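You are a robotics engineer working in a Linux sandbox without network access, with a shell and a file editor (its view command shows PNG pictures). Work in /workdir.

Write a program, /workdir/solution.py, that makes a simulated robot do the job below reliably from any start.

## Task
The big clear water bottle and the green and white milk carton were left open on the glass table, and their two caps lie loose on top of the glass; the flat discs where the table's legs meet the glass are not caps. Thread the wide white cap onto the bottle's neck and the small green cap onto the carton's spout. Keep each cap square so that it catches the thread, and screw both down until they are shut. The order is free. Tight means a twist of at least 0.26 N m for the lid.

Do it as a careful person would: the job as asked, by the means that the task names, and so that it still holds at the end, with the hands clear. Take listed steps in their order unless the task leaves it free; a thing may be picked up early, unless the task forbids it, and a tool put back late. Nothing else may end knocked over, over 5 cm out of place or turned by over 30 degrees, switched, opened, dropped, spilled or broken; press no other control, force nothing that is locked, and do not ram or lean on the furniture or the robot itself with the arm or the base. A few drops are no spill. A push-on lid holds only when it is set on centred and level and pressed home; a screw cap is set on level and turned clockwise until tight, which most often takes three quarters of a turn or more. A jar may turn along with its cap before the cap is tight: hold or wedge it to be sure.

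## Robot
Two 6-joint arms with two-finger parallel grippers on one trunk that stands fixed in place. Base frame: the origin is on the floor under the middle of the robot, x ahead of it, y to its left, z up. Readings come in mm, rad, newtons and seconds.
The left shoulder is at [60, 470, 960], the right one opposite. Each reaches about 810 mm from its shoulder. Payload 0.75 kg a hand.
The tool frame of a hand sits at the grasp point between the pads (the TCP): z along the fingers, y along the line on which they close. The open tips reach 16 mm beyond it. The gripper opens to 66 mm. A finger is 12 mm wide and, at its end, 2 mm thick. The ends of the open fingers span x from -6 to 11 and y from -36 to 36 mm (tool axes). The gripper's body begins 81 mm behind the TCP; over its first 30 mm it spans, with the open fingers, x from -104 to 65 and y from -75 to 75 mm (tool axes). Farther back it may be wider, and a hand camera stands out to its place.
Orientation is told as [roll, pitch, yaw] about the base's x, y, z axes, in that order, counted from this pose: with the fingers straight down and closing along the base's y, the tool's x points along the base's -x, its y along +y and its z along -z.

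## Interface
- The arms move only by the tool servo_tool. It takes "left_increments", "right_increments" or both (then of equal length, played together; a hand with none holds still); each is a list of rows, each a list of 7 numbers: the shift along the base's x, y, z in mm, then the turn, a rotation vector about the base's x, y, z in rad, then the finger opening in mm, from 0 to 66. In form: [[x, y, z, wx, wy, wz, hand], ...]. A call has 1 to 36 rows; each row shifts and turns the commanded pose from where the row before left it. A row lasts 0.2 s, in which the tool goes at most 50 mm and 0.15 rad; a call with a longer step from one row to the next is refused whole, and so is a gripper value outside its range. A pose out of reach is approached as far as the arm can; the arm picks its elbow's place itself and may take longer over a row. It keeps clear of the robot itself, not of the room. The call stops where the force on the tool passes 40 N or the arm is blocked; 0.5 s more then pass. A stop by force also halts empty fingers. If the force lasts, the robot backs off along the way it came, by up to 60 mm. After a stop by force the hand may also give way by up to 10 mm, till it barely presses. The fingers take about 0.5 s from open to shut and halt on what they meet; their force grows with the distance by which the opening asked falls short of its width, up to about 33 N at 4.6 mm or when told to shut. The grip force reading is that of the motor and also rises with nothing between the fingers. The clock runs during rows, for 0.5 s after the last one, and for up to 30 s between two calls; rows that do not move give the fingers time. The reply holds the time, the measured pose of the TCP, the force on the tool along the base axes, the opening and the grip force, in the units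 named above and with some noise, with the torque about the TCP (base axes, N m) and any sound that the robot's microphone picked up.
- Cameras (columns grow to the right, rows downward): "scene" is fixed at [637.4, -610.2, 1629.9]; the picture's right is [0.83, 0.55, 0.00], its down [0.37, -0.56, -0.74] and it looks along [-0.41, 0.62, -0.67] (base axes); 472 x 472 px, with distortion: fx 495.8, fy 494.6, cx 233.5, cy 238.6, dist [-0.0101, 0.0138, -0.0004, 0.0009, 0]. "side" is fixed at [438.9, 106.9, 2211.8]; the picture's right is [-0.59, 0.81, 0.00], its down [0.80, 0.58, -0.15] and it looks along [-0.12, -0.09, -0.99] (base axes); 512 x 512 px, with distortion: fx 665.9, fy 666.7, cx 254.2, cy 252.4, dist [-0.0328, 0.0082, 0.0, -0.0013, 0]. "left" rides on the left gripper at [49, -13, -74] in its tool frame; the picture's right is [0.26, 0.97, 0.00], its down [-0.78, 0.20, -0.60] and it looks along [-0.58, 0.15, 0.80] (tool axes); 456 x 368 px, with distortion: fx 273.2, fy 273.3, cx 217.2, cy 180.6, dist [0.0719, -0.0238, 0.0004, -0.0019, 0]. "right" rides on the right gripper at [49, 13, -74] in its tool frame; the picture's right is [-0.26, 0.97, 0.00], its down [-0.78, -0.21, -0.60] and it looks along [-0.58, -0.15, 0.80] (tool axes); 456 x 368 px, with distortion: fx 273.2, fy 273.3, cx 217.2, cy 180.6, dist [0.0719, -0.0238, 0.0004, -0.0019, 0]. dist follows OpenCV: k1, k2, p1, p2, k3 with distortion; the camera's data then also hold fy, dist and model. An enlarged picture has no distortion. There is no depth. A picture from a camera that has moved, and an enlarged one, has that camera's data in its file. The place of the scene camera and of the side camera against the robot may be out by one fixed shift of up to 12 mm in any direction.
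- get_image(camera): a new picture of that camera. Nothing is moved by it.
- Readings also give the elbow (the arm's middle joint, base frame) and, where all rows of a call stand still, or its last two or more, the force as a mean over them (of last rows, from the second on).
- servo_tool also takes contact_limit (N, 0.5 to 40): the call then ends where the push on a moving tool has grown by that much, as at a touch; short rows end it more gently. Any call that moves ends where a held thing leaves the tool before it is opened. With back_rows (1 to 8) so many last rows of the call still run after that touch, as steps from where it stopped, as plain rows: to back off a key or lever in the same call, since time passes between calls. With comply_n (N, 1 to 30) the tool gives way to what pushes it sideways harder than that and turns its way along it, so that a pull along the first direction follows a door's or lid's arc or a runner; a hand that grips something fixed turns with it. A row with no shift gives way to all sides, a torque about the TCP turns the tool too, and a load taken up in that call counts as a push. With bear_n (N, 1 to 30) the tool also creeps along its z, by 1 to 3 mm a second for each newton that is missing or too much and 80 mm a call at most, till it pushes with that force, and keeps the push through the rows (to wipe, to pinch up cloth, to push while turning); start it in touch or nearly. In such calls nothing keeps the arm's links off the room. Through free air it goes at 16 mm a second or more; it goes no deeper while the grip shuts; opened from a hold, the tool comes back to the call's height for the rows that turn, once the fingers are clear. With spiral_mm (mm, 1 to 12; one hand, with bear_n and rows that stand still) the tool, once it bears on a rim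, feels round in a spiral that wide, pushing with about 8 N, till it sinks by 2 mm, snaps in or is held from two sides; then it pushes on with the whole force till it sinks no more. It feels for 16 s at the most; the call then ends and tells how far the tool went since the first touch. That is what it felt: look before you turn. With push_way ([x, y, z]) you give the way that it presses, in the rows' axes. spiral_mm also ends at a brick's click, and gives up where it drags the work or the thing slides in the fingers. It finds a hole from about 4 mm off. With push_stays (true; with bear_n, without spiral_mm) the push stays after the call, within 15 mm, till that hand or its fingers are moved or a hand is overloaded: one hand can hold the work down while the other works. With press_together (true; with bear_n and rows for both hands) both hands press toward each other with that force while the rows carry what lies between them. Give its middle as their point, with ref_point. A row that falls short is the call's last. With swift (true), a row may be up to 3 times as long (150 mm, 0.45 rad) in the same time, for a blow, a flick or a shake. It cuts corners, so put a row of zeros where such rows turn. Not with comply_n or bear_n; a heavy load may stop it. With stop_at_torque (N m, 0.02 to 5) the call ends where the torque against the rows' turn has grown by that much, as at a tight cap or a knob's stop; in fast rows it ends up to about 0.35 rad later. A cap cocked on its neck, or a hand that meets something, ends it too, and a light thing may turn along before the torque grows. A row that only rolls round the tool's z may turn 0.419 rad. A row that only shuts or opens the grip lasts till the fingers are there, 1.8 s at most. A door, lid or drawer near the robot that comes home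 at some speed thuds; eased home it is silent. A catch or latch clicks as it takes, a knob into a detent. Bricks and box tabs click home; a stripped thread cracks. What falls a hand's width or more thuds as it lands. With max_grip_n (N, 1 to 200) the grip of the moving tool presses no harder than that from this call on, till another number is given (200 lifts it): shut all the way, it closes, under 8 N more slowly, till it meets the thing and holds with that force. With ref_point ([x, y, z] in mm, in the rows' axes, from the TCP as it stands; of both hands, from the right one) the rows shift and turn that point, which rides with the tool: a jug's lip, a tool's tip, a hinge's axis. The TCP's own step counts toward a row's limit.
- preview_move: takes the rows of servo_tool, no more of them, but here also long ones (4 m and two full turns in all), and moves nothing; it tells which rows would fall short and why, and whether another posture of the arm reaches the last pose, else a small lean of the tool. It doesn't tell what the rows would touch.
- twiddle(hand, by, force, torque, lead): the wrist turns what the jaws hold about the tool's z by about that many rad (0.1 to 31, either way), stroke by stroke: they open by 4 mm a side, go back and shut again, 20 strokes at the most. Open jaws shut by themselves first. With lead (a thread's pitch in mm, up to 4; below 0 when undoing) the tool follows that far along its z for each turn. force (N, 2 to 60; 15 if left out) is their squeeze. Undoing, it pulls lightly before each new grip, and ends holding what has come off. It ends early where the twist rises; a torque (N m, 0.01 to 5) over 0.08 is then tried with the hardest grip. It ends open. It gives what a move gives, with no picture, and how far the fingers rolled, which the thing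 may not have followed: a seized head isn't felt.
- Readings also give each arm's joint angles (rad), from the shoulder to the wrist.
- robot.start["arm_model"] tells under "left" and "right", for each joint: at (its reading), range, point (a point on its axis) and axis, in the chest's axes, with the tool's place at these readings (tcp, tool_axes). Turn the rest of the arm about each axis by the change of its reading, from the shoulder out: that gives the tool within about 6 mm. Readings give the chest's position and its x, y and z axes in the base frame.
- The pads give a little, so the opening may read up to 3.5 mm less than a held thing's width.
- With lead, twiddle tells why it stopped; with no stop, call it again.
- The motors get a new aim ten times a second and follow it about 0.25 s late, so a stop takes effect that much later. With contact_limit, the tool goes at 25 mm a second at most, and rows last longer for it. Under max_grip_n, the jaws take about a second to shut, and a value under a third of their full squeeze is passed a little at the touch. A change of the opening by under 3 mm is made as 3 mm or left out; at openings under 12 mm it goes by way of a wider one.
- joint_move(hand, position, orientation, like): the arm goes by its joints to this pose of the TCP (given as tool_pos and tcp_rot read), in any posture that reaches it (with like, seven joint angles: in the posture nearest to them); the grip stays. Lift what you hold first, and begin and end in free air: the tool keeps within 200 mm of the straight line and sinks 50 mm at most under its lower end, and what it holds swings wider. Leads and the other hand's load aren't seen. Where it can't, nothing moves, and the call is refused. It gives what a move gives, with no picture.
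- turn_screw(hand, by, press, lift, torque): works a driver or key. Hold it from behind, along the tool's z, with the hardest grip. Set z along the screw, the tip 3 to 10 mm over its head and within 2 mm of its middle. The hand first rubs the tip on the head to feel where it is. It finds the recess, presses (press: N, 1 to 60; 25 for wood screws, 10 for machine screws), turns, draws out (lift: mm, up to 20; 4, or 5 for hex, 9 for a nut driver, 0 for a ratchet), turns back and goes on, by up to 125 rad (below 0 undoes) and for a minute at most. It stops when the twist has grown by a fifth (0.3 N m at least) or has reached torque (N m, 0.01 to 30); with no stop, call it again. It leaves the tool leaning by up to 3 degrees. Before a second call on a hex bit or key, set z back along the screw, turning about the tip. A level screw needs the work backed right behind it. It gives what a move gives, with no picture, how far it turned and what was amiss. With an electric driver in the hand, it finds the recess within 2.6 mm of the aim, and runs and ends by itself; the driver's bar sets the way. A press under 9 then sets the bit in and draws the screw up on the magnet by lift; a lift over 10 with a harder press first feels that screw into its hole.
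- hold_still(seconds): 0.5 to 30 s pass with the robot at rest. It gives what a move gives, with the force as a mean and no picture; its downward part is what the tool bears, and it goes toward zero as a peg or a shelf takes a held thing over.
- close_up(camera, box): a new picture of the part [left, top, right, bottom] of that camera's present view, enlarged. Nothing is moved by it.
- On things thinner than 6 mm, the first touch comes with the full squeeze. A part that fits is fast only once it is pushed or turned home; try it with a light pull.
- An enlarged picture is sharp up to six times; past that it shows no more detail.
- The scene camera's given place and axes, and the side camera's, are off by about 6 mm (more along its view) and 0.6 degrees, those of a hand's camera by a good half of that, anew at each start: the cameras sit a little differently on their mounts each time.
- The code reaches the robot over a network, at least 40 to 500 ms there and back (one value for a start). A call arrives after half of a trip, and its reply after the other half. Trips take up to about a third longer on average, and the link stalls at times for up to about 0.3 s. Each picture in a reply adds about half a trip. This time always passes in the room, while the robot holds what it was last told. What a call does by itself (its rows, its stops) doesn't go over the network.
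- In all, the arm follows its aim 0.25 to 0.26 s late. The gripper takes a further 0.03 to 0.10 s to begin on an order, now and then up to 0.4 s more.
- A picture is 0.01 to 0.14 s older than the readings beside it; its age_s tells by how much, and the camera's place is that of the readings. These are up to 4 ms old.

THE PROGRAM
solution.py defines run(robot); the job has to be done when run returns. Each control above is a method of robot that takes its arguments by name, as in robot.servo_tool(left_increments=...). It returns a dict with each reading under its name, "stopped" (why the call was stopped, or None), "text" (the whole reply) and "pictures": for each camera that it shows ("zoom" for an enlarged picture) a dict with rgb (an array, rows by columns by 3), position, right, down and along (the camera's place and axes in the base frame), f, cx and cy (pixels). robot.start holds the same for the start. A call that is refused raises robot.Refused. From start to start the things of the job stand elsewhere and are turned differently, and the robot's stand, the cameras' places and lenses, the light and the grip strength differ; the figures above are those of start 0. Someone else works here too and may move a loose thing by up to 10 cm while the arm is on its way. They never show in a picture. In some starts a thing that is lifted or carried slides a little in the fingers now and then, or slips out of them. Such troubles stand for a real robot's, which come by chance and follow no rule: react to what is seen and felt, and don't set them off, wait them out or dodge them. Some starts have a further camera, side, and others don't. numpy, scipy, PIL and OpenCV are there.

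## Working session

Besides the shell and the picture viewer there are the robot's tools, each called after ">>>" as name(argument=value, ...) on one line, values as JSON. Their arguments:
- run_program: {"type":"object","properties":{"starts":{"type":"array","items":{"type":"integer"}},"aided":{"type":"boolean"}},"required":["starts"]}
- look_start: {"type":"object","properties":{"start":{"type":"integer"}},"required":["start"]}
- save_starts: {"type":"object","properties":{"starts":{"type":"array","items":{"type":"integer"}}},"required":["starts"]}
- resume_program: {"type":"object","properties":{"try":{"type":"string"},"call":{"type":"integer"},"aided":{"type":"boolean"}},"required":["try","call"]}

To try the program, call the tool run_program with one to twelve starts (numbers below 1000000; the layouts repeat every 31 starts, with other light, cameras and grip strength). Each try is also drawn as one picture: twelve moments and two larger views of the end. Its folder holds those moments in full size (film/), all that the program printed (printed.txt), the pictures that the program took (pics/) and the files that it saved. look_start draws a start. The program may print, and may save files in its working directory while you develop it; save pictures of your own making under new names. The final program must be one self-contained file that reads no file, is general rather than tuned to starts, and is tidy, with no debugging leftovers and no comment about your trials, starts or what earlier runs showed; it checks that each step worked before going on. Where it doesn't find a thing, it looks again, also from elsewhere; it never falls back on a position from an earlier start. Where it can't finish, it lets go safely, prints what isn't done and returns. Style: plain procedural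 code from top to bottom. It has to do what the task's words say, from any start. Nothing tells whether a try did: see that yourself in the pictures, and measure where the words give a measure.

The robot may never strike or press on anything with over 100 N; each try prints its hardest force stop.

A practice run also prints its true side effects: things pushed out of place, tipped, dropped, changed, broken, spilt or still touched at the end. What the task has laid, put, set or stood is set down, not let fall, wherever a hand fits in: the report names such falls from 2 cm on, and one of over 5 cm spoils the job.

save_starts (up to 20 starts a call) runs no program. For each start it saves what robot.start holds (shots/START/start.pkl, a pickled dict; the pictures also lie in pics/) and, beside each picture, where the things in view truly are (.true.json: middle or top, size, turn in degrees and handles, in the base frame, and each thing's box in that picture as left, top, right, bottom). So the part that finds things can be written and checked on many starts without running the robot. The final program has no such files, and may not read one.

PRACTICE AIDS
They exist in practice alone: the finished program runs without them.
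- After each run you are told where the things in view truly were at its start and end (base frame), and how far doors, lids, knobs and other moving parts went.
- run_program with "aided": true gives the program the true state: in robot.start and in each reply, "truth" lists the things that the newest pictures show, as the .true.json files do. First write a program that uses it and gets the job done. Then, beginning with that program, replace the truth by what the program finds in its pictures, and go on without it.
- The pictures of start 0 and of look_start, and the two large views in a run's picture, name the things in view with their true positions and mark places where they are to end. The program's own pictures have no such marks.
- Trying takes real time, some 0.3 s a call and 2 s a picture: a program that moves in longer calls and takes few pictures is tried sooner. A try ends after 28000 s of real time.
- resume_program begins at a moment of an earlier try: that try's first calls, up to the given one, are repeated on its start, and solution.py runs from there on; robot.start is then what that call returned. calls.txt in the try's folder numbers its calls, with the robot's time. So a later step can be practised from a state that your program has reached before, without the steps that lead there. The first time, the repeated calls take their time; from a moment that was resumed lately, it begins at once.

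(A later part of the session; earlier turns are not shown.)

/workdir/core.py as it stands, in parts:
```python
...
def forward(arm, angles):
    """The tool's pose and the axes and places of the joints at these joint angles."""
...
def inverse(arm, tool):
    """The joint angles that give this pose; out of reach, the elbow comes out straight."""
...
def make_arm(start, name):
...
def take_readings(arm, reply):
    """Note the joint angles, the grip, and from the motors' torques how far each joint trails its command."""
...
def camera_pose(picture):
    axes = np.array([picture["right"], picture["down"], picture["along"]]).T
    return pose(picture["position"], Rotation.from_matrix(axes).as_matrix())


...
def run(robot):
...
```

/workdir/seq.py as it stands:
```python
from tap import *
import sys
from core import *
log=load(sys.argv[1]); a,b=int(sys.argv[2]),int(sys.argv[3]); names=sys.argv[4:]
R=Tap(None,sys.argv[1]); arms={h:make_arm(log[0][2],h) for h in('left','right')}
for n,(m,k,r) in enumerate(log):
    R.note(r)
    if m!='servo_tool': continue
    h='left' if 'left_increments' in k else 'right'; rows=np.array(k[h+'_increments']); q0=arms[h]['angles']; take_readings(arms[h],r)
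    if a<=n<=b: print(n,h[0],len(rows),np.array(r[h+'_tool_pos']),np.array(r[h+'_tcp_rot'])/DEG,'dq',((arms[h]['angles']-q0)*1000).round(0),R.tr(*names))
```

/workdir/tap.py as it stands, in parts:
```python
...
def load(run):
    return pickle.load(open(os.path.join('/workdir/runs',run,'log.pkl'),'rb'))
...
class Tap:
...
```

```bash
cd /workdir && cat runs/035_start0/printed.txt | cut -c1-170 | grep -v 'measure 983\|measure 1011\|plan ' | head -95; python seq.py 035_start0 302 314 wc bottle
```

```text
[7|16] found [(array([468., 184., 983.]), [[282.0, 88.0], [610.0, 192.0], [546.0, 232.0]]), (array([ 420.,  -10., 1011.]), [[304.0, -148.0], [276.0, 176.0], [588.0, 226.0
[22|45] neck [468.16 188.86 982.5 ] err [ 1.1 -0.3  0.  -5.2  1.3  1.5  0.1 -0.2  0. ] [ 2.3  0.2 -1.1]
[25|53] measure 761 ok [282.   93.1 761.1] [-0.   5.1 -0.2] m0.99 s1.00
[28|56] measure 761 ok [282.5  93.7 760.4] [ 0.4  0.4 -0.8] m0.92 s1.00
[36|65] held [-0.   1.   6.9] [ 0. -0. -1.] scale 0.982 fit [-1.   2.1 -1.6] [-0.5 -0.1] m0.86 26.2
[38|67] held [-0.   1.   6.9] [ 0. -0. -1.] scale 0.982 fit [-0.8  2.3 -1.5] [-0.7  0.4] m0.84 26.2
[38|67] FETCH_CAP  [468.2 188.9 982.5] tw 0.00 rel 0 turned 0 gc[290, 99, 773] y-90 t0 carton[476, 197, 866] y40 t0
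[41|80] held [-0.   1.   6.9] [ 0. -0. -1.] scale 0.982 fit [-0.3  2.  -1.2] [-0.1 -0.3] m0.97 26.2
[53|93] settle False 10 [ 0.25  0.46 -0.56] [0.25 0.49 0.33]
[54|94]   move [ 0.2 -0.1  4.8] gc[477, 198, 988] y-115 t0 carton[476, 197, 867] y40 t0
[55|96]   move [ 0.5 -0.3  7. ] gc[477, 198, 990] y-115 t0 carton[476, 197, 866] y40 t0
[58|99]   move [1.7 0.2 4.5] gc[478, 198, 988] y-115 t0 carton[476, 197, 867] y40 t0
[59|100]   move [ 2.3 -1.5 11.3] gc[479, 197, 995] y-115 t1 carton[476, 197, 866] y40 t0
[61|103]   move [-2.7 -0.1  4.9] gc[474, 199, 988] y-115 t0 carton[476, 197, 866] y40 t0
[62|104]   move [-1.2 -0.   8. ] gc[475, 198, 992] y-115 t1 carton[476, 197, 866] y40 t0
[69|112]   move [2.2 0.8 5. ] gc[479, 199, 989] y-115 t0 carton[476, 197, 867] y40 t0
[70|113]   move [ 0.6 -0.5 15.9] gc[477, 198, 999] y-115 t1 carton[476, 197, 866] y40 t0
[78|122]   move [ 0.4 -2.3  5.1] gc[477, 196, 989] y-115 t1 carton[476, 197, 866] y40 t0
[79|123]   move [-0.4 -1.7  9.1] gc[476, 197, 993] y-115 t1 carton[476, 197, 866] y40 t0
[83|128]   move [-0.8  1.4  5.1] gc[476, 200, 988] y-115 t1 carton[476, 197, 867] y40 t0
[84|129]   move [-1.4  1.6  7.8] gc[475, 200, 991] y-115 t0 carton[476, 197, 866] y40 t0
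[87|133]   move [ 2.6 -2.   4.8] gc[479, 196, 989] y-115 t1 carton[476, 197, 867] y40 t0
[88|134]   move [ 2.3 -4.3 15. ] gc[479, 194, 999] y-115 t1 carton[476, 197, 866] y40 t0
[91|138] held [-0.   1.   6.9] [ 0. -0. -1.] scale 0.982 fit [-0.2  1.9 -1.2] [0.1 0.5] m0.96 26.2
[98|146]   move [ 1.  -0.8  4.7] gc[477, 197, 989] y-115 t0 carton[477, 196, 867] y40 t1
[99|147]   move [ 0.6 -0.2  8.9] gc[478, 198, 992] y-115 t0 carton[476, 197, 866] y40 t0
[103|152]   move [ 2.6 -0.6  4.6] gc[479, 198, 988] y-115 t1 carton[476, 197, 866] y40 t0
[104|153]   move [ 1.5 -1.4 13.4] gc[478, 197, 997] y-115 t1 carton[476, 197, 866] y40 t0
[111|161]   move [-2.2 -0.1  5. ] gc[474, 198, 988] y-115 t0 carton[476, 197, 866] y40 t0
[112|162]   move [-2.2  0.8  6.4] gc[475, 199, 990] y-115 t0 carton[476, 197, 866] y40 t0
[114|165]   move [2.3 1.  4.8] gc[479, 199, 988] y-115 t0 carton[476, 197, 867] y40 t0
[115|166]   move [ 1.8  0.4 10.9] gc[479, 199, 994] y-115 t1 carton[476, 197, 866] y40 t0
[118|170]   move [-0.3 -1.2  0.4] gc[476, 197, 984] y-114 t0 carton[476, 197, 866] y40 t0
[118|170] SEATED rel 0 turned 0 gc[476, 197, 984] y-114 t0 carton[476, 197, 866] y40 t0
[124|182] TURN_CAP  [471.9 187.1 986.7] tw 0.00 rel 225 turned 226 gc[478, 196, 982] y19 t1 carton[477, 196, 867] y38 t1
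[127|186] LET_GO  [471.9 187.1 986.7] tw 0.00 rel 225 turned 226 gc[476, 196, 982] y19 t0 carton[476, 196, 866] y38 t0
[129|190] measure 987 ok [468.  188.6 986.8] [-4.   1.5  0.1] m0.67 s1.00
[134|197] REGRIP  [468.  188.6 986.8] tw 0.00 rel 225 turned 226 gc[475, 197, 982] y19 t0 carton[475, 197, 867] y38 t0
[135|198]   press 10.0 [467.9 188.  986.2] [ 6.7 -4.6 18.7] tw -0.08 rel 225 turned 226 gc[475, 196, 981] y19 t0 carton[475, 196, 866] y38 t0
[136|200]   press 20.0 [468.2 188.  985.9] [-4.7  1.8 26.2] tw -0.02 rel 225 turned 225 gc[475, 196, 981] y19 t0 carton[475, 196, 866] y38 t0
[137|202]   press 20.0 [468.3 187.8 986. ] [-16.   12.7  12.2] tw -0.02 rel 245 turned 226 gc[475, 196, 981] y-1 t0 carton[475, 196, 866] y38 t0
[138|203]   press 20.0 [468.1 187.7 985.7] [-17.8  12.7  15.8] tw 0.16 rel 264 turned 245 gc[475, 196, 981] y-20 t0 carton[475, 196, 866] y38 t0
[139|204]   press 20.0 [468.4 187.7 985.5] [ 3.5 -2.4 28.7] tw 0.29 rel 269 turned 265 gc[475, 196, 981] y-26 t0 carton[475, 196, 866] y37 t0
[140|206]   press 20.0 [467.5 186.3 985.6] [-6.   5.2 18.2] tw 0.29 rel 271 turned 272 gc[475, 195, 981] y-33 t0 carton[475, 195, 866] y32 t0
[141|207]   press 20.0 [467.4 185.9 985.5] [ 1.2 -1.6 25.7] tw 0.41 rel 271 turned 278 gc[474, 194, 981] y-38 t0 carton[474, 194, 866] y27 t0
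[141|207] WRING  [467.4 185.9 986. ] tw 0.41 rel 271 turned 283 gc[474, 194, 981] y-38 t0 carton[474, 194, 866] y27 t0
[145|213] TURN_BACK  [469.2 185.2 985.6] tw 0.41 rel 271 turned 270 gc[477, 194, 981] y-25 t0 carton[477, 194, 867] y40 t0
[148|217] LET_GO  [469.2 185.2 985.6] tw 0.41 rel 271 turned 270 gc[476, 194, 981] y-25 t0 carton[476, 194, 866] y40 t0
[149|217] measure 987 ok [468.4 187.  987.3] [-0.8  1.8  1.8] m0.69 s1.00
[172|262] neck [ 431.21   -3.38 1011.12] err [ 0.3  0.1  0.1 -2.1  0.6  0.8  0.2 -0.2  0. ] [ 2.1 -0.1  2.1]
[174|266] measure 778 NO
[177|269] measure 778 ok [ 309.  -132.8  779. ] [ 5.  15.2  0.8] m0.93 s1.00
[180|271] measure 778 ok [ 306.1 -131.5  777.7] [-0.6  0.7 -0.5] m0.80 s1.00
[185|278] held [-5.2  1.1 -5.9] [-0.58 -0.   -0.82] scale 0.997 fit [-0.3  1.8 -0.1] [-0.6 -0.2] m0.92 44.6
[187|279] held [-5.2  1.1 -5.9] [-0.58 -0.   -0.82] scale 0.997 fit [0.1 1.2 0.1] [-1.5 -0.3] m0.94 44.6
[187|279] FETCH_CAP  [ 431.2   -3.4 1011.1] tw 0.00 rel 0 turned 0 wc[312, -129, 783] y-90 t1 bottle[430, 0, 894] y-90 t0
[189|284] held [-5.2  1.1 -5.9] [-0.58 -0.   -0.82] scale 0.997 fit [ 0.6  1.3 -0. ] [0.5 0.8] m0.87 44.6
[194|290]   move [ 0.8 -0.5 20.9] wc[431, -1, 1052] y-128 t1 bottle[430, 0, 894] y-90 t0
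[195|292]   move [ 0.2  0.9 22.7] wc[431, 0, 1054] y-128 t0 bottle[430, 0, 894] y-90 t0
[205|302] settle False 10 [-0.28 -0.05 -0.85] [0.36 0.32 0.92]
[206|303]   move [ 0.3 -0.5 20.7] wc[431, -1, 1052] y-128 t1 bottle[430, 0, 894] y-90 t0
[207|305]   move [ 0.9 -0.2 24.7] wc[432, -1, 1056] y-128 t0 bottle[430, 0, 894] y-90 t0
[211|309]   move [-1.  -0.2 18.7] wc[430, -1, 1050] y-128 t0 bottle[430, 0, 894] y-90 t0
[212|312] SEATED rel 0 turned 0 wc[429, -1, 1031] y-129 t0 bottle[429, -1, 894] y-90 t0
[217|320] TURN_CAP  [ 427.6   -4.3 1044. ] tw 0.00 rel 76 turned 80 wc[429, -3, 1030] y151 t0 bottle[429, -3, 894] y-94 t0
[217|320] plan_carry [52. 30.]
[220|325] LET_GO  [ 427.6   -4.3 1044. ] tw 0.00 rel 75 turned 80 wc[429, -4, 1030] y151 t0 bottle[429, -4, 894] y-95 t0
[222|328] measure 1042 ok [ 427.7   -6.2 1043.7] [ 0.1 -1.9 -0.3] m0.66 s1.00
[232|340] REGRIP  [ 427.7   -6.2 1043.7] tw 0.00 rel 75 turned 80 wc[429, -4, 1030] y151 t0 bottle[429, -4, 894] y-95 t0
[234|341] HANGS_ON True [ 427.7   -6.2 1043.7] tw 0.00 rel 76 turned 80 wc[428, -5, 1037] y151 t1 bottle[426, -5, 901] y-94 t1
[245|355] settle False 10 [ 0.26  0.92 -4.59] [-0.98  1.02  0.15]
[247|357] CARRY_VESSEL True [ 358.4  -84.6 1044.4] tw 0.00 rel 79 turned 80 wc[360, -83, 1030] y151 t1 bottle[359, -84, 895] y-91 t1
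[250|362] LET_GO  [ 358.4  -84.6 1044.4] tw 0.00 rel 79 turned 80 wc[359, -86, 1030] y151 t0 bottle[359, -86, 894] y-91 t0
[252|368] measure 1042 ok [ 357.9  -87.4 1043.6] [-0.5 -2.8 -0.8] m0.76 s1.00
[265|383] REGRIP  [ 357.9  -87.4 1043.6] tw 0.00 rel 79 turned 80 wc[359, -86, 1030] y151 t0 bottle[359, -86, 894] y-91 t0
[269|391] TURN_CAP  [ 357.5  -88.5 1041.7] tw 0.00 rel 223 turned 224 wc[359, -85, 1028] y7 t0 bottle[359, -86, 894] y-91 t0
[272|396] LET_GO  [ 357.5  -88.5 1041.7] tw 0.00 rel 223 turned 224 wc[359, -86, 1028] y7 t0 bottle[359, -86, 894] y-91 t0
[274|398] measure 1042 ok [ 357.7  -87.4 1041.6] [ 0.2  1.  -0.1] m0.81 s1.00
[281|407] REGRIP  [ 357.7  -87.4 1041.6] tw 0.00 rel 223 turned 224 wc[359, -86, 1028] y7 t0 bottle[359, -86, 894] y-91 t0
[282|409]   press 10.0 [ 358.   -87.5 1041.4] [-10.6 -13.7   7.8] tw -0.07 rel 223 turned 224 wc[359, -86, 1028] y7 t0 bottle[359, -86, 894] y-91 t0
[283|410]   press 20.0 [ 358.   -87.4 1041.3] [ 1.8  2.3 33. ] tw -0.10 rel 223 turned 224 wc[359, -86, 1028] y7 t0 bottle[359, -86, 894] y-91 t0
[284|412]   press 20.0 [ 357.9  -86.9 1041. ] [-12.8 -17.2   6.9] tw 0.06 rel 243 turned 224 wc[359, -85, 1028] y-13 t0 bottle[359, -86, 894] y-91 t0
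[285|413]   press 20.0 [ 358.2  -86.9 1040.6] [-10.8 -17.   15.2] tw 0.42 rel 261 turned 245 wc[359, -85, 1028] y-31 t0 bottle[359, -86, 894] y-91 t0
[286|414]   press 20.0 [ 358.2  -86.7 1040.5] [-13.4 -16.1  12. ] tw 0.47 rel 265 turned 263 wc[359, -85, 1028] y-36 t0 bottle[359, -85, 894] y-92 t0
[287|415]   press 20.0 [ 358.3  -87.  1040.5] [-7.6 -9.4 18.5] tw 0.47 rel 269 turned 269 wc[359, -85, 1027] y-42 t0 bottle[359, -85, 894] y-94 t0
[288|417]   press 20.0 [ 359.   -86.5 1040.1] [ 9.2 12.1 32.7] tw 0.60 rel 270 turned 274 wc[359, -85, 1027] y-47 t0 bottle[359, -85, 894] y-98 t0
[288|417] WRING  [ 359.   -86.5 1040.6] tw 0.60 rel 270 turned 280 wc[359, -85, 1027] y-47 t0 bottle[359, -85, 894] y-98 t0
[291|421] LET_GO  [ 359.   -86.5 1040.6] tw 0.60 rel 269 turned 280 wc[360, -85, 1027] y-47 t0 bottle[360, -85, 894] y-99 t0
[292|421] measure 1042 ok [ 358.5  -86.6 1040.3] [-0.5 -0.1 -0.3] m0.81 s1.00
[292|421] plan_carry [52. 30.]
[294|425] measure 1042 ok [ 358.3  -86.5 1041.4] [-0.1  0.1  1.1] m0.69 s1.00
[302|435] REGRIP  [ 358.3  -86.5 1041.4] tw 0.60 rel 269 turned 280 wc[359, -85, 1028] y-47 t0 bottle[360, -85, 894] y-99 t0
[304|437] HANGS_ON True [ 358.3  -86.5 1041.4] tw 0.60 rel 269 turned 280 wc[356, -87, 1032] y-47 t1 bottle[355, -89, 899] y-99 t1
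[311|447] CARRY_VESSEL True [ 428.1   -1.9 1046.5] tw 0.60 rel 269 turned 280 wc[429, 1, 1032] y-49 t9 bottle[416, -15, 901] y-101 t9
[314|452] LET_GO  [ 428.1   -1.9 1046.5] tw 0.60 rel 269 turned 280 wc[402, -30, 1027] y-49 t0 bottle[402, -30, 894] y-101 t0
302 r 3 [ 358.   -85.5 1036.8] [  1.49 -30.42  51.11] dq [ 1. -0.  0. -3.  1.  7.] wc[359, -85, 1028] y-47 t0 bottle[360, -85, 894] y-99 t0
303 r 6 [ 354.8  -88.  1041.8] [  1.78 -28.88  51.28] dq [ -1.  -1. -25.   8.  53.  -7.] wc[356, -87, 1032] y-47 t1 bottle[355, -89, 899] y-99 t1
305 r 14 [ 426.7   -2.1 1042.4] [  1.38 -28.88  52.02] dq [  -6.  416. -620.   -1.  205.  -10.] wc[428, 0, 1033] y-49 t12 bottle[410, -21, 902] y-100 t12
306 r 2 [ 429.2   -0.8 1042.5] [  1.6  -28.99  51.91] dq [ -3.  10. -17.   5.   5.  -3.] wc[431, 1, 1033] y-49 t12 bottle[413, -19, 902] y-100 t12
307 r 2 [ 426.    -2.  1042.7] [  1.38 -29.39  51.97] dq [  5. -20.  34.  -6. -22.   5.] wc[428, 0, 1033] y-49 t11 bottle[411, -19, 902] y-100 t11
308 r 2 [ 425.4   -2.  1044.1] [  1.6  -29.39  51.91] dq [-0. -1. -3.  4.  4. -1.] wc[427, 0, 1034] y-49 t8 bottle[414, -15, 902] y-100 t8
309 r 2 [ 425.7   -2.3 1048.9] [  1.49 -29.51  51.8 ] dq [  0.  -0. -15.  -4.  13.   4.] wc[427, -1, 1039] y-49 t8 bottle[416, -15, 907] y-101 t8
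310 r 5 [ 426.1   -2.  1042.3] [  1.66 -29.68  51.68] dq [ -1.  -3.  28.   3. -28.  -1.] wc[427, 0, 1032] y-49 t8 bottle[415, -15, 900] y-100 t8
311 r 5 [ 427.9   -1.3 1042.1] [  1.49 -30.25  51.68] dq [ -1.  -1.   5.  -3. -14.   0.] wc[429, 1, 1032] y-49 t9 bottle[416, -15, 901] y-101 t9
312 r 3 [ 428.4   -1.4 1042.3] [  1.43 -30.31  51.8 ] dq [-1.  0. -1.  1. -0. -3.] wc[430, 1, 1033] y-49 t9 bottle[416, -15, 901] y-101 t9
313 r 3 [ 428.3   -1.3 1042.3] [  1.43 -30.31  51.8 ] dq [ 0.  0. -0. -0.  0.  0.] wc[402, -30, 1027] y-49 t0 bottle[402, -30, 894] y-101 t0
314 r 7 [ 412.9  -15.7 1080.6] [  1.49 -30.31  51.8 ] dq [  6. -75.  -6.  -3.  81.   9.] wc[402, -30, 1027] y-49 t0 bottle[402, -30, 894] y-101 t0
```

View /workdir/runs/035_start0/film.png

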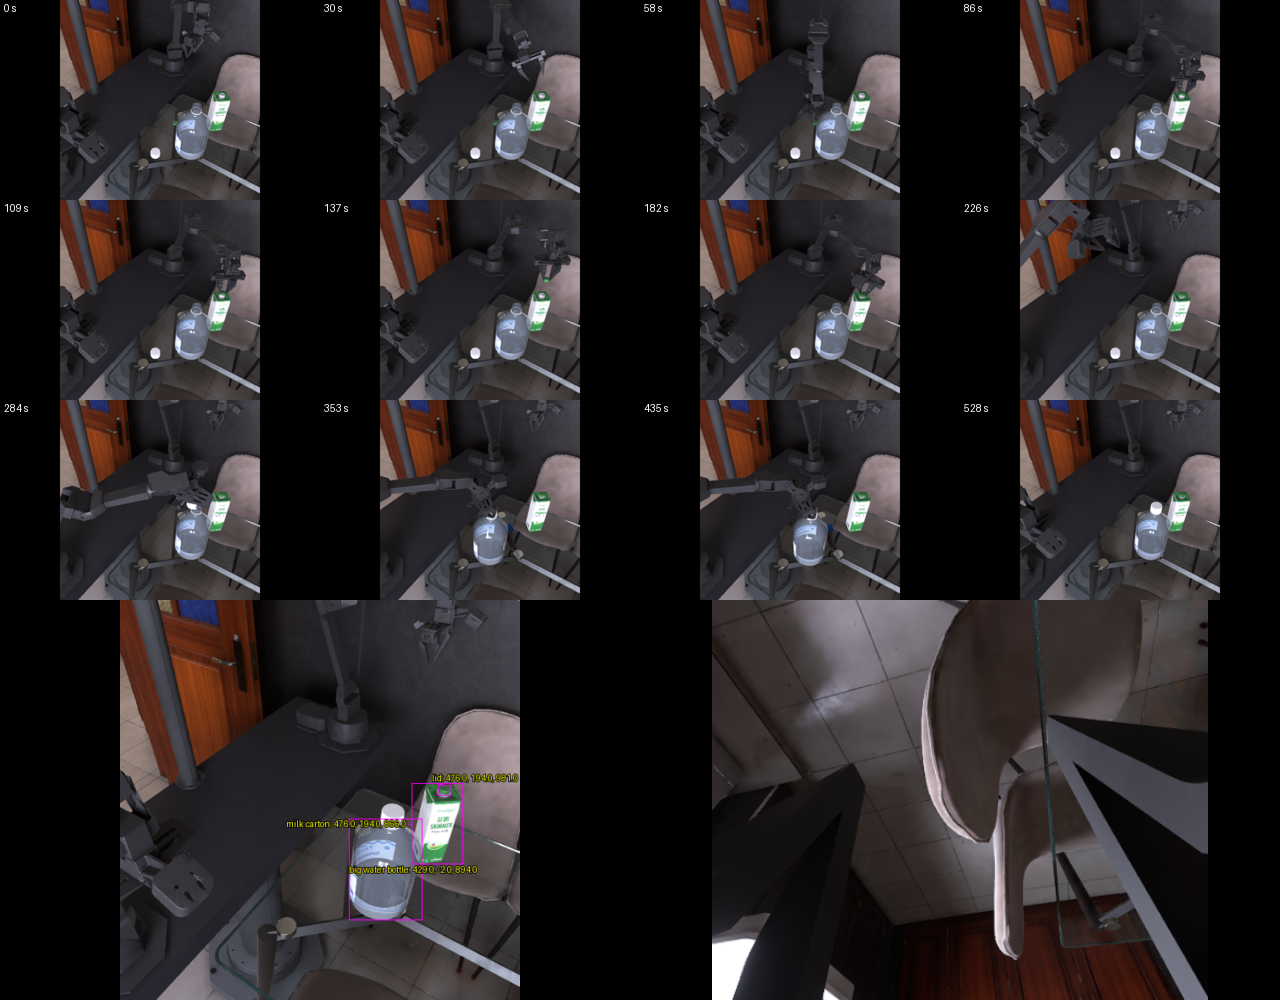

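```bash
cd /workdir && cp core.py core35.py && cat > plays.py <<'E'
import sys, importlib
from tap import *
C=importlib.import_module(sys.argv[2]); R=Tap(None,sys.argv[1]); out=[]; cur={}
r0=C.rows_through; s0=C.send
def rt(arm,path,press=0.0,rest=2):
    cur.update(q0=arm['angles'].copy(),aim=np.array(path[-1]),prev=np.array(path[-2] if len(path)>1 else arm['angles']),lag0=arm['lag'].copy(),press=press,p0=arm['press']); return r0(arm,path,press,rest)
def sd(robot,arm,rows,press=0.0,**k):
    r=s0(robot,arm,rows,press,**k)
    if cur: out.append(dict(cur,n=R.n,h=arm['name'],q1=arm['angles'].copy(),lag1=arm['lag'].copy(),stop=r,held=bool(arm['held']),rows=len(rows))); cur.clear()
    return r
C.rows_through=rt; C.send=sd
import io,contextlib
with contextlib.redirect_stdout(io.StringIO()):
    try: C.run(R)
    except BaseException as e: pass
pickle.dump(out,open(f'v/plays_{sys.argv[1]}.pkl','wb'))
E
python plays.py 035_start0 core35; python - <<'E'
from tap import *
o=pickle.load(open('v/plays_035_start0.pkl','rb'))
for c in o:
    if c['n'] in (233,303,305,306,307,308,309,342,54,55,58,59,69,70): print(c['n'],c['h'][0],'plan',((c['aim']-c['q0'])*1000).round(),'got',((c['q1']-c['q0'])*1000).round(),'lag0',(c['lag0']*1000).round(),'lag1',(c['lag1']*1000).round())
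for h in ('left','right'):
  for j in range(6):
    for sg in (1,-1):
        S=[c for c in o if c['h']==h and not c['press'] and not c['p0'] and sg*(c['aim']-c['q0'])[j]>0.012 and sg*(c['aim']-c['prev'])[j]>0.001]
        e=np.array([(c['aim']-c['q1'])[j]*sg for c in S])*1000; l=np.array([c['lag1'][j]*sg for c in S])*1000
        print(h,j,sg,len(S),'short %.1f +- %.1f'%(np.median(e),e.std()),'lag %.1f +- %.1f'%(np.median(l),l.std()), 'sum %.1f +- %.1f'%(np.median(l-e),(l-e).std()))
E
```

```text
54 l plan [ -2.  -8.  40.   1. -41.   4.] got [ -2. -11.  27.   3. -30.   0.] lag0 [-1.  5.  4. -2. -0. -1.] lag1 [-1.  1. 10.  3. -2.  2.]
55 l plan [  1.   3. -18.  -2.  19.   4.] got [-0. -1. -6.  0.  4.  7.] lag0 [-1.  1. 10.  3. -2.  2.] lag1 [-0.  4. -6. -1.  2.  4.]
58 l plan [ -1.   9.  13.   2. -12.   3.] got [-0.  2.  8.  1. -8.  3.] lag0 [-1. 13. -2.  2.  2. -1.] lag1 [-4. 50. 17.  7. -1.  0.]
59 l plan [ -1.   8. -26.   1.  27.  -0.] got [ -2.   0. -23.  -0.  15.   3.] lag0 [-4. 50. 17.  7. -1.  0.] lag1 [ 0.  5. -7. -1.  2. -2.]
69 l plan [  0.   7.  14.  -2. -14.  -4.] got [ 0.  9. -7.  1. -0. -9.] lag0 [ 0.  7.  2.  1. -2. -2.] lag1 [ 0. 47.  6.  3. -0. -3.]
70 l plan [  0.  -1. -10.  -2.  17.   5.] got [ -1. -18.  -7.  -8.   7.   7.] lag0 [ 0. 47.  6.  3. -0. -3.] lag1 [ -0. -21.  -4.  -1.   1.   2.]
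233 r plan [  0.   5. -58.  -0.  53.   0.] got [ -0.  11. -47.  -0.  54.  -1.] lag0 [ 0. 27.  0.  3.  2.  2.] lag1 [  0. -11. -16.   1.   2.   2.]
303 r plan [ -0.  -6. -42.   0.  49.  -1.] got [ -1.  -1. -25.   8.  53.  -7.] lag0 [ 1. 19. -0. -3.  3. -3.] lag1 [  1. -39. -19.  -3.   2.  -5.]
305 r plan [  -7.  391. -603.    1.  184.  -10.] got [  -6.  416. -620.   -1.  205.  -10.] lag0 [  1. -39. -19.  -3.   2.  -5.] lag1 [-2. 19. -7. -1.  1. -3.]
306 r plan [ -0.   0. -25.   2.  11.  -0.] got [ -3.  10. -17.   5.   5.  -3.] lag0 [-2. 19. -7. -1.  1. -3.] lag1 [ -4.   1. -13.  -0.   2.  -1.]
307 r plan [  2. -30.  31.  -2. -22.   2.] got [  5. -20.  34.  -6. -22.   5.] lag0 [ -4.   1. -13.  -0.   2.  -1.] lag1 [  0. -34.   2.   3.  -0.   4.]
308 r plan [ -2.   0. -24.   3.  15.  -2.] got [-0. -1. -3.  4.  4. -1.] lag0 [  0. -34.   2.   3.  -0.   4.] lag1 [ -2. -34. -18.   0.   3.  -0.]
309 r plan [ -1.   0. -20.  -1.  10.  -1.] got [  0.  -0. -15.  -4.  13.   4.] lag0 [ -2. -34. -18.   0.   3.  -0.] lag1 [  0. -19. -16.  -2.   3.  -1.]
342 r plan [  0.  -2. -47.  -0.  49.   0.] got [ -1.   0. -39.   2.  47.  -0.] lag0 [ 1. 31. -0.  2.  2.  2.] lag1 [  0. -38. -17.  -1.   2.  -1.]
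left 0 1 0 short nan +- nan lag nan +- nan sum nan +- nan
left 0 -1 1 short -0.1 +- 0.0 lag 1.2 +- 0.0 sum 1.3 +- 0.0
left 1 1 4 short -0.2 +- 2.5 lag 20.5 +- 2.9 sum 19.2 +- 2.5
left 1 -1 2 short 1.2 +- 6.2 lag 19.7 +- 1.2 sum 18.5 +- 7.4
left 2 1 24 short 6.6 +- 9.5 lag 7.7 +- 5.6 sum 3.9 +- 9.3
left 2 -1 13 short 3.3 +- 8.1 lag 6.5 +- 1.1 sum 3.8 +- 7.8
left 3 1 0 short nan +- nan lag nan +- nan sum nan +- nan
left 3 -1 0 short nan +- nan lag nan +- nan sum nan +- nan
left 4 1 15 short 6.0 +- 5.1 lag 2.1 +- 0.4 sum -3.9 +- 5.0
left 4 -1 22 short 3.5 +- 7.9 lag 2.1 +- 0.6 sum -1.2 +- 8.2
left 5 1 0 short nan +- nan lag nan +- nan sum nan +- nan
left 5 -1 2 short -3.2 +- 1.5 lag 2.1 +- 0.3 sum 5.3 +- 1.1
right 0 1 6 short 0.8 +- 3.6 lag 1.2 +- 0.6 sum 0.3 +- 4.2
right 0 -1 0 short nan +- nan lag nan +- nan sum nan +- nan
right 1 1 18 short -4.0 +- 8.7 lag 19.6 +- 3.4 sum 23.0 +- 8.6
right 1 -1 23 short 10.9 +- 10.4 lag 23.8 +- 9.7 sum 21.8 +- 5.3
right 2 1 16 short 2.1 +- 6.1 lag 5.6 +- 3.1 sum 5.6 +- 6.7
right 2 -1 25 short 0.5 +- 10.6 lag 7.8 +- 5.4 sum 8.6 +- 7.7
right 3 1 4 short -2.7 +- 5.4 lag 1.8 +- 0.3 sum 4.6 +- 5.4
right 3 -1 3 short 1.4 +- 7.2 lag 0.9 +- 1.4 sum -3.0 +- 7.4
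right 4 1 22 short -0.1 +- 7.4 lag 1.7 +- 0.5 sum 1.6 +- 7.2
right 4 -1 25 short 0.1 +- 7.9 lag 1.7 +- 0.7 sum 2.3 +- 8.2
right 5 1 6 short 5.1 +- 5.0 lag 1.0 +- 2.2 sum -3.4 +- 3.3
right 5 -1 5 short -3.0 +- 6.3 lag -2.5 +- 2.1 sum 3.0 +- 6.2
numpy/_core/fromnumeric.py:3860: RuntimeWarning: Mean of empty slice.
  return _methods._mean(a, axis=axis, dtype=dtype,
numpy/_core/_methods.py:144: RuntimeWarning: invalid value encountered in scalar divide
  ret = ret.dtype.type(ret / rcount)
numpy/_core/_methods.py:222: RuntimeWarning: Degrees of freedom <= 0 for slice
  ret = _var(a, axis=axis, dtype=dtype, out=out, ddof=ddof,
numpy/_core/_methods.py:180: RuntimeWarning: invalid value encountered in divide
  arrmean = um.true_divide(arrmean, div, out=arrmean,
numpy/_core/_methods.py:214: RuntimeWarning: invalid value encountered in scalar divide
  ret = ret.dtype.type(ret / rcount)
```

```bash
cd /workdir && python - <<'E'
from tap import *
from core import *
log=load('035_start0'); arms={h:make_arm(log[0][2],h) for h in('left','right')}
for n,(m,k,r) in enumerate(log[:200]):
    if m=='servo_tool':
        h='left' if 'left_increments' in k else 'right'; q0=arms[h]['angles']; take_readings(arms[h],r); last=(h,np.array(k[h+'_increments']))
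        nxt=log[n+1]
    elif m in('close_up','get_image'):
        h=k['camera']; p=list(r['pictures'].values())[0]; a=arms[h]
        T=camera_pose(p)@np.linalg.inv(a['mount']); U=forward(a,a['angles'])[0]
        print(n,m[:5],h[0],(T[:3,3]-U[:3,3]).round(1),((inverse(a,T)-a['angles'])*1000).round(1),'rest',int((np.abs(last[1][::-1,:6]).sum(1)>0).argmax()),'left_tool_pos' in r)
o=pickle.load(open('v/plays_035_start0.pkl','rb'))
for c in o:
    if c['n'] in (142,143,144,145): print(c['n'],c['h'][0],'plan',((c['aim']-c['q0'])*1000).round(),'got',((c['q1']-c['q0'])*1000).round(),'lag0',(c['lag0']*1000).round(),'lag1',(c['lag1']*1000).round())
E
python seq.py 035_start0 141 146 gc carton
```

```text
2 get_i l [0.5 1.2 0. ] [ 2.1 -3.1  3.8  0.5 -0.4  0.1] rest 3 False
4 get_i l [ 0.3  1.6 -0. ] [ 4.6 -4.3  5.2 -3.  -1.5  3. ] rest 3 False
7 get_i l [-0.7  2.  -0.9] [ 6.5 -5.5  7.6 -4.5 -1.2  4.7] rest 3 False
9 get_i l [-1.   1.4 -0.1] [ 0.7 -6.   9.9  1.1 -2.1 -0.6] rest 3 False
10 close l [-1.   1.4  0. ] [ 0.7 -6.   9.5  1.2 -1.8 -0.5] rest 3 False
12 get_i l [-1.3  0.2 -0.7] [-0.8 -2.8  4.5 -2.8 -0.5 -0.7] rest 3 False
13 close l [-1.4  0.2 -0.7] [-1.1 -3.   4.8 -2.7 -0.4 -0.9] rest 3 False
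15 get_i l [0.6 1.  0. ] [ 1.8 -1.4  2.3  1.5 -1.8  1.5] rest 3 False
16 close l [0.6 1.  0. ] [ 1.8 -1.5  2.4  1.6 -2.   1.4] rest 3 False
18 get_i l [-0.6  0.3 -0.1] [ 0.9 -1.2  1.4 -2.   1.7  2.2] rest 3 False
19 close l [-0.6  0.3 -0. ] [ 0.9 -1.2  1.4 -2.1  1.6  2.1] rest 3 False
21 get_i l [-0.6 -0.2 -0.1] [-1.1 -1.3  2.6  0.4 -0.4 -2.5] rest 3 False
22 close l [-0.6 -0.2 -0.1] [-1.1 -1.3  2.6  0.5 -0.4 -2.5] rest 3 False
24 get_i l [0.1 1.9 0.2] [ 0.9 -4.2  5.9  3.1  0.5 -0.7] rest 3 False
25 close l [0.1 1.9 0.2] [ 0.9 -4.2  5.9  3.1  0.5 -0.7] rest 3 False
27 get_i l [-0.   1.6  0.3] [ 0.9 -3.1  4.3  2.3  1.  -1.8] rest 2 False
28 close l [-0.   1.7  0.3] [ 1.  -3.3  4.7  2.3  0.9 -1.6] rest 2 False
36 close l [-0.1  1.8 -0.1] [ 1.7 -2.7  5.9  0.9 -1.1 -0.5] rest 0 False
38 close l [0.1 2.  0.1] [ 1.7 -3.5  6.4  2.3 -1.3 -1.8] rest 2 False
41 close l [ 0.4  1.5 -0. ] [ 2.1 -1.6  3.   2.4 -0.2  1.1] rest 3 False
42 close l [ 0.4  1.5 -0.1] [ 2.  -1.8  3.6  2.4 -0.6  1. ] rest 3 False
91 close l [ 0.4  1.5 -0.1] [ 1.9 -3.9  7.1  2.7 -4.1  0.4] rest 3 False
92 close l [ 0.4  1.5 -0.1] [ 1.9 -4.   7.2  2.7 -4.3  0.4] rest 3 False
129 close l [ 0.1 -0.1 -0.1] [-0.3  0.5 -0.5  0.6 -0.1 -0.9] rest 3 False
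149 close l [-1.   0.2  0. ] [-0.1 -2.8  4.5 -1.7  0.  -1.6] rest 2 False
152 get_i r [-0.8  0.2 -0.7] [ 2.3 -2.9  6.6 -0.9 -3.3  2.3] rest 3 False
154 get_i r [-1.2  0.1 -0.9] [ 3.6 -5.3 10.  -1.8 -5.2  3.4] rest 3 False
157 get_i r [-1.2  1.7 -0.1] [ 7.3 -1.9  2.1 -3.8 -0.3  7.3] rest 3 False
159 get_i r [-1.   1.6  0.4] [ 2.1  1.9 -3.9  3.2 -0.2  2.7] rest 3 False
160 close r [-1.   1.7  0.4] [ 2.2  2.2 -4.6  3.3 -0.   2.8] rest 3 False
162 get_i r [-0.1  1.2  0.5] [ 0.9  1.3 -2.   3.1 -2.1  0.7] rest 3 False
163 close r [-0.1  1.2  0.6] [ 0.9  1.3 -2.3  3.1 -1.8  0.9] rest 3 False
165 get_i r [-1.   0.1 -0.5] [ 1.9 -2.2  5.  -1.3 -1.7  3.2] rest 3 False
166 close r [-1.   0.1 -0.4] [ 1.9 -2.2  4.6 -1.3 -1.4  3.2] rest 3 False
168 get_i r [-0.2 -0.3 -0.2] [ 0.7 -1.   2.2 -2.2 -0.2  3.7] rest 3 False
169 close r [-0.2 -0.3 -0.2] [ 0.7 -1.   2.2 -2.2 -0.2  3.7] rest 3 False
171 get_i r [0.6 0.3 0.1] [ 0.4  0.5 -0.3 -2.4 -2.6  2.4] rest 3 False
172 close r [0.7 0.3 0.1] [ 0.2  0.8 -0.8 -2.3 -2.4  2.3] rest 3 False
174 get_i r [0.1 1.4 0.1] [ 1.9  0.9 -0.7  2.9 -3.8  1.8] rest 3 False
176 get_i r [0.  1.2 0.3] [ 1.6  0.  -0.7  3.9 -1.2 -0.7] rest 2 False
177 close r [0.  1.2 0.3] [ 1.6  0.1 -0.8  3.9 -1.1 -0.6] rest 2 False
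179 get_i r [-0.   1.3  0.1] [ 1.9  0.7 -0.8  4.1 -2.  -0.2] rest 2 False
180 close r [0.1 1.3 0.1] [ 1.8  0.8 -1.1  4.1 -1.9 -0.3] rest 2 False
185 close r [-0.1  1.6 -0.1] [ 2.8  1.1 -1.2  5.3 -3.  -1.3] rest 0 False
187 close r [0.2 1.1 0.1] [ 0.8  0.6  0.2  7.  -2.7 -4.2] rest 2 False
189 close r [0.4 1.  0.2] [ 1.2  1.2 -1.8 -0.6 -3.6  1.8] rest 3 False
190 close r [0.4 1.  0.2] [ 1.2  1.2 -1.8 -0.6 -3.7  1.7] rest 3 False
142 l plan [  0.   0. -34.  -0.  34.  -0.] got [ -2.   8. -64.   2.  47.  16.] lag0 [ 1. 88. 26.  0. -1. 23.] lag1 [ -1.  -0. -11.  -0.   2.   0.]
143 l plan [   0.    0.    0.    0.    0. -233.] got [  -0.   -0.    0.    2.   -1. -237.] lag0 [ -1.  -0. -11.  -0.   2.   0.] lag1 [ 1. -3. -0. -1. -1. -2.]
144 l plan [  0.  -2.  39.   0. -37.   0.] got [  0.   0.  43.   1. -37.  -0.] lag0 [ 1. -3. -0. -1. -1. -2.] lag1 [ -0. -21.   2.  -1.  -2.  -3.]
145 l plan [ 0. -0.  6. -0. -6.  0.] got [ 1.  0.  7.  0. -4.  1.] lag0 [ -0. -21.   2.  -1.  -2.  -3.] lag1 [-1. 47. 10.  5. -1. -2.]
141 l 3 [476.1 189.5 992.3] [  4.81  -0.17 -52.31] dq [-2.  1. -1.  2.  1. 97.] gc[474, 194, 981] y-38 t0 carton[474, 194, 866] y27 t0
142 l 5 [ 478.5  187.1 1007.8] [  5.1   -0.57 -53.11] dq [ -2.   8. -64.   2.  47.  16.] gc[478, 192, 996] y-39 t1 carton[479, 192, 882] y26 t1
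143 l 4 [ 478.7  187.2 1007.8] [  4.93  -1.78 -39.59] dq [  -0.   -0.    0.    2.   -1. -237.] gc[478, 192, 996] y-25 t1 carton[479, 192, 881] y40 t1
144 l 6 [478.1 188.  994.7] [  4.98  -1.38 -39.76] dq [  0.   0.  43.   1. -37.  -0.] gc[477, 193, 983] y-25 t0 carton[477, 193, 868] y40 t0
145 l 4 [477.9 188.7 992.5] [  4.98  -1.2  -39.82] dq [ 1.  0.  7.  0. -4.  1.] gc[477, 194, 981] y-25 t0 carton[477, 194, 867] y40 t0
146 l 2 [477.8 188.4 992.6] [  4.81  -1.2  -39.71] dq [ 1.  1. -2. -3.  1. -1.] gc[477, 193, 981] y-25 t0 carton[477, 194, 867] y40 t0
```

```bash
cd /workdir && python - <<'E'
from tap import *
from core import *
for run in ('035_start0','025_start3'):
  log=load(run); arms={h:make_arm(log[0][2],h) for h in('left','right')}; D={'left':[],'right':[]}
  for n,(m,k,r) in enumerate(log):
    if m=='servo_tool':
        h='left' if 'left_increments' in k else 'right'; take_readings(arms[h],r)
    elif m in('close_up','get_image'):
        h=k['camera']; p=list(r['pictures'].values())[0]
        if h in D: D[h].append((forward(arms[h],arms[h]['angles'])[0],camera_pose(p)))
  for h,L in D.items():
    if not L: continue
    A=np.vstack([np.c_[U[:3,:3],np.eye(3)] for U,P in L]); y=np.concatenate([P[:3,3]-U[:3,3] for U,P in L])
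    x=np.linalg.lstsq(A,y,rcond=None)[0]; res=(A@x-y).reshape(-1,3)
    rot=np.array([Rotation.from_matrix(U[:3,:3].T@P[:3,:3]@arms[h]['mount'][:3,:3].T).as_rotvec() for U,P in L])*1000
    print(run,h,len(L),x,'res',res.std(0),np.abs(res).max(),'mount',arms[h]['mount'][:3,3],'rot',rot.mean(0),rot.std(0))
E
```

```text
035_start0 left 29 [ 48.58 -12.86 -73.99  -0.19   0.75  -0.67] res [0.11 0.15 0.14] 0.3094697019266306 mount [ 48.81 -11.99 -73.35] rot [ 1.75 -0.37 -0.96] [1.18 0.91 0.55]
035_start0 right 35 [ 48.59  12.87 -73.98  -0.43   0.64  -0.41] res [0.14 0.15 0.14] 0.3902221436454596 mount [ 48.97  13.5  -73.76] rot [ 2.2  -1.83  1.01] [1.07 0.87 0.62]
025_start3 left 22 [ 48.83 -12.96 -74.1    0.54   0.61  -0.78] res [0.1  0.14 0.15] 0.2748363495338566 mount [ 48.4  -12.19 -73.08] rot [-2.11 -0.3  -0.74] [1.11 1.4  0.71]
```

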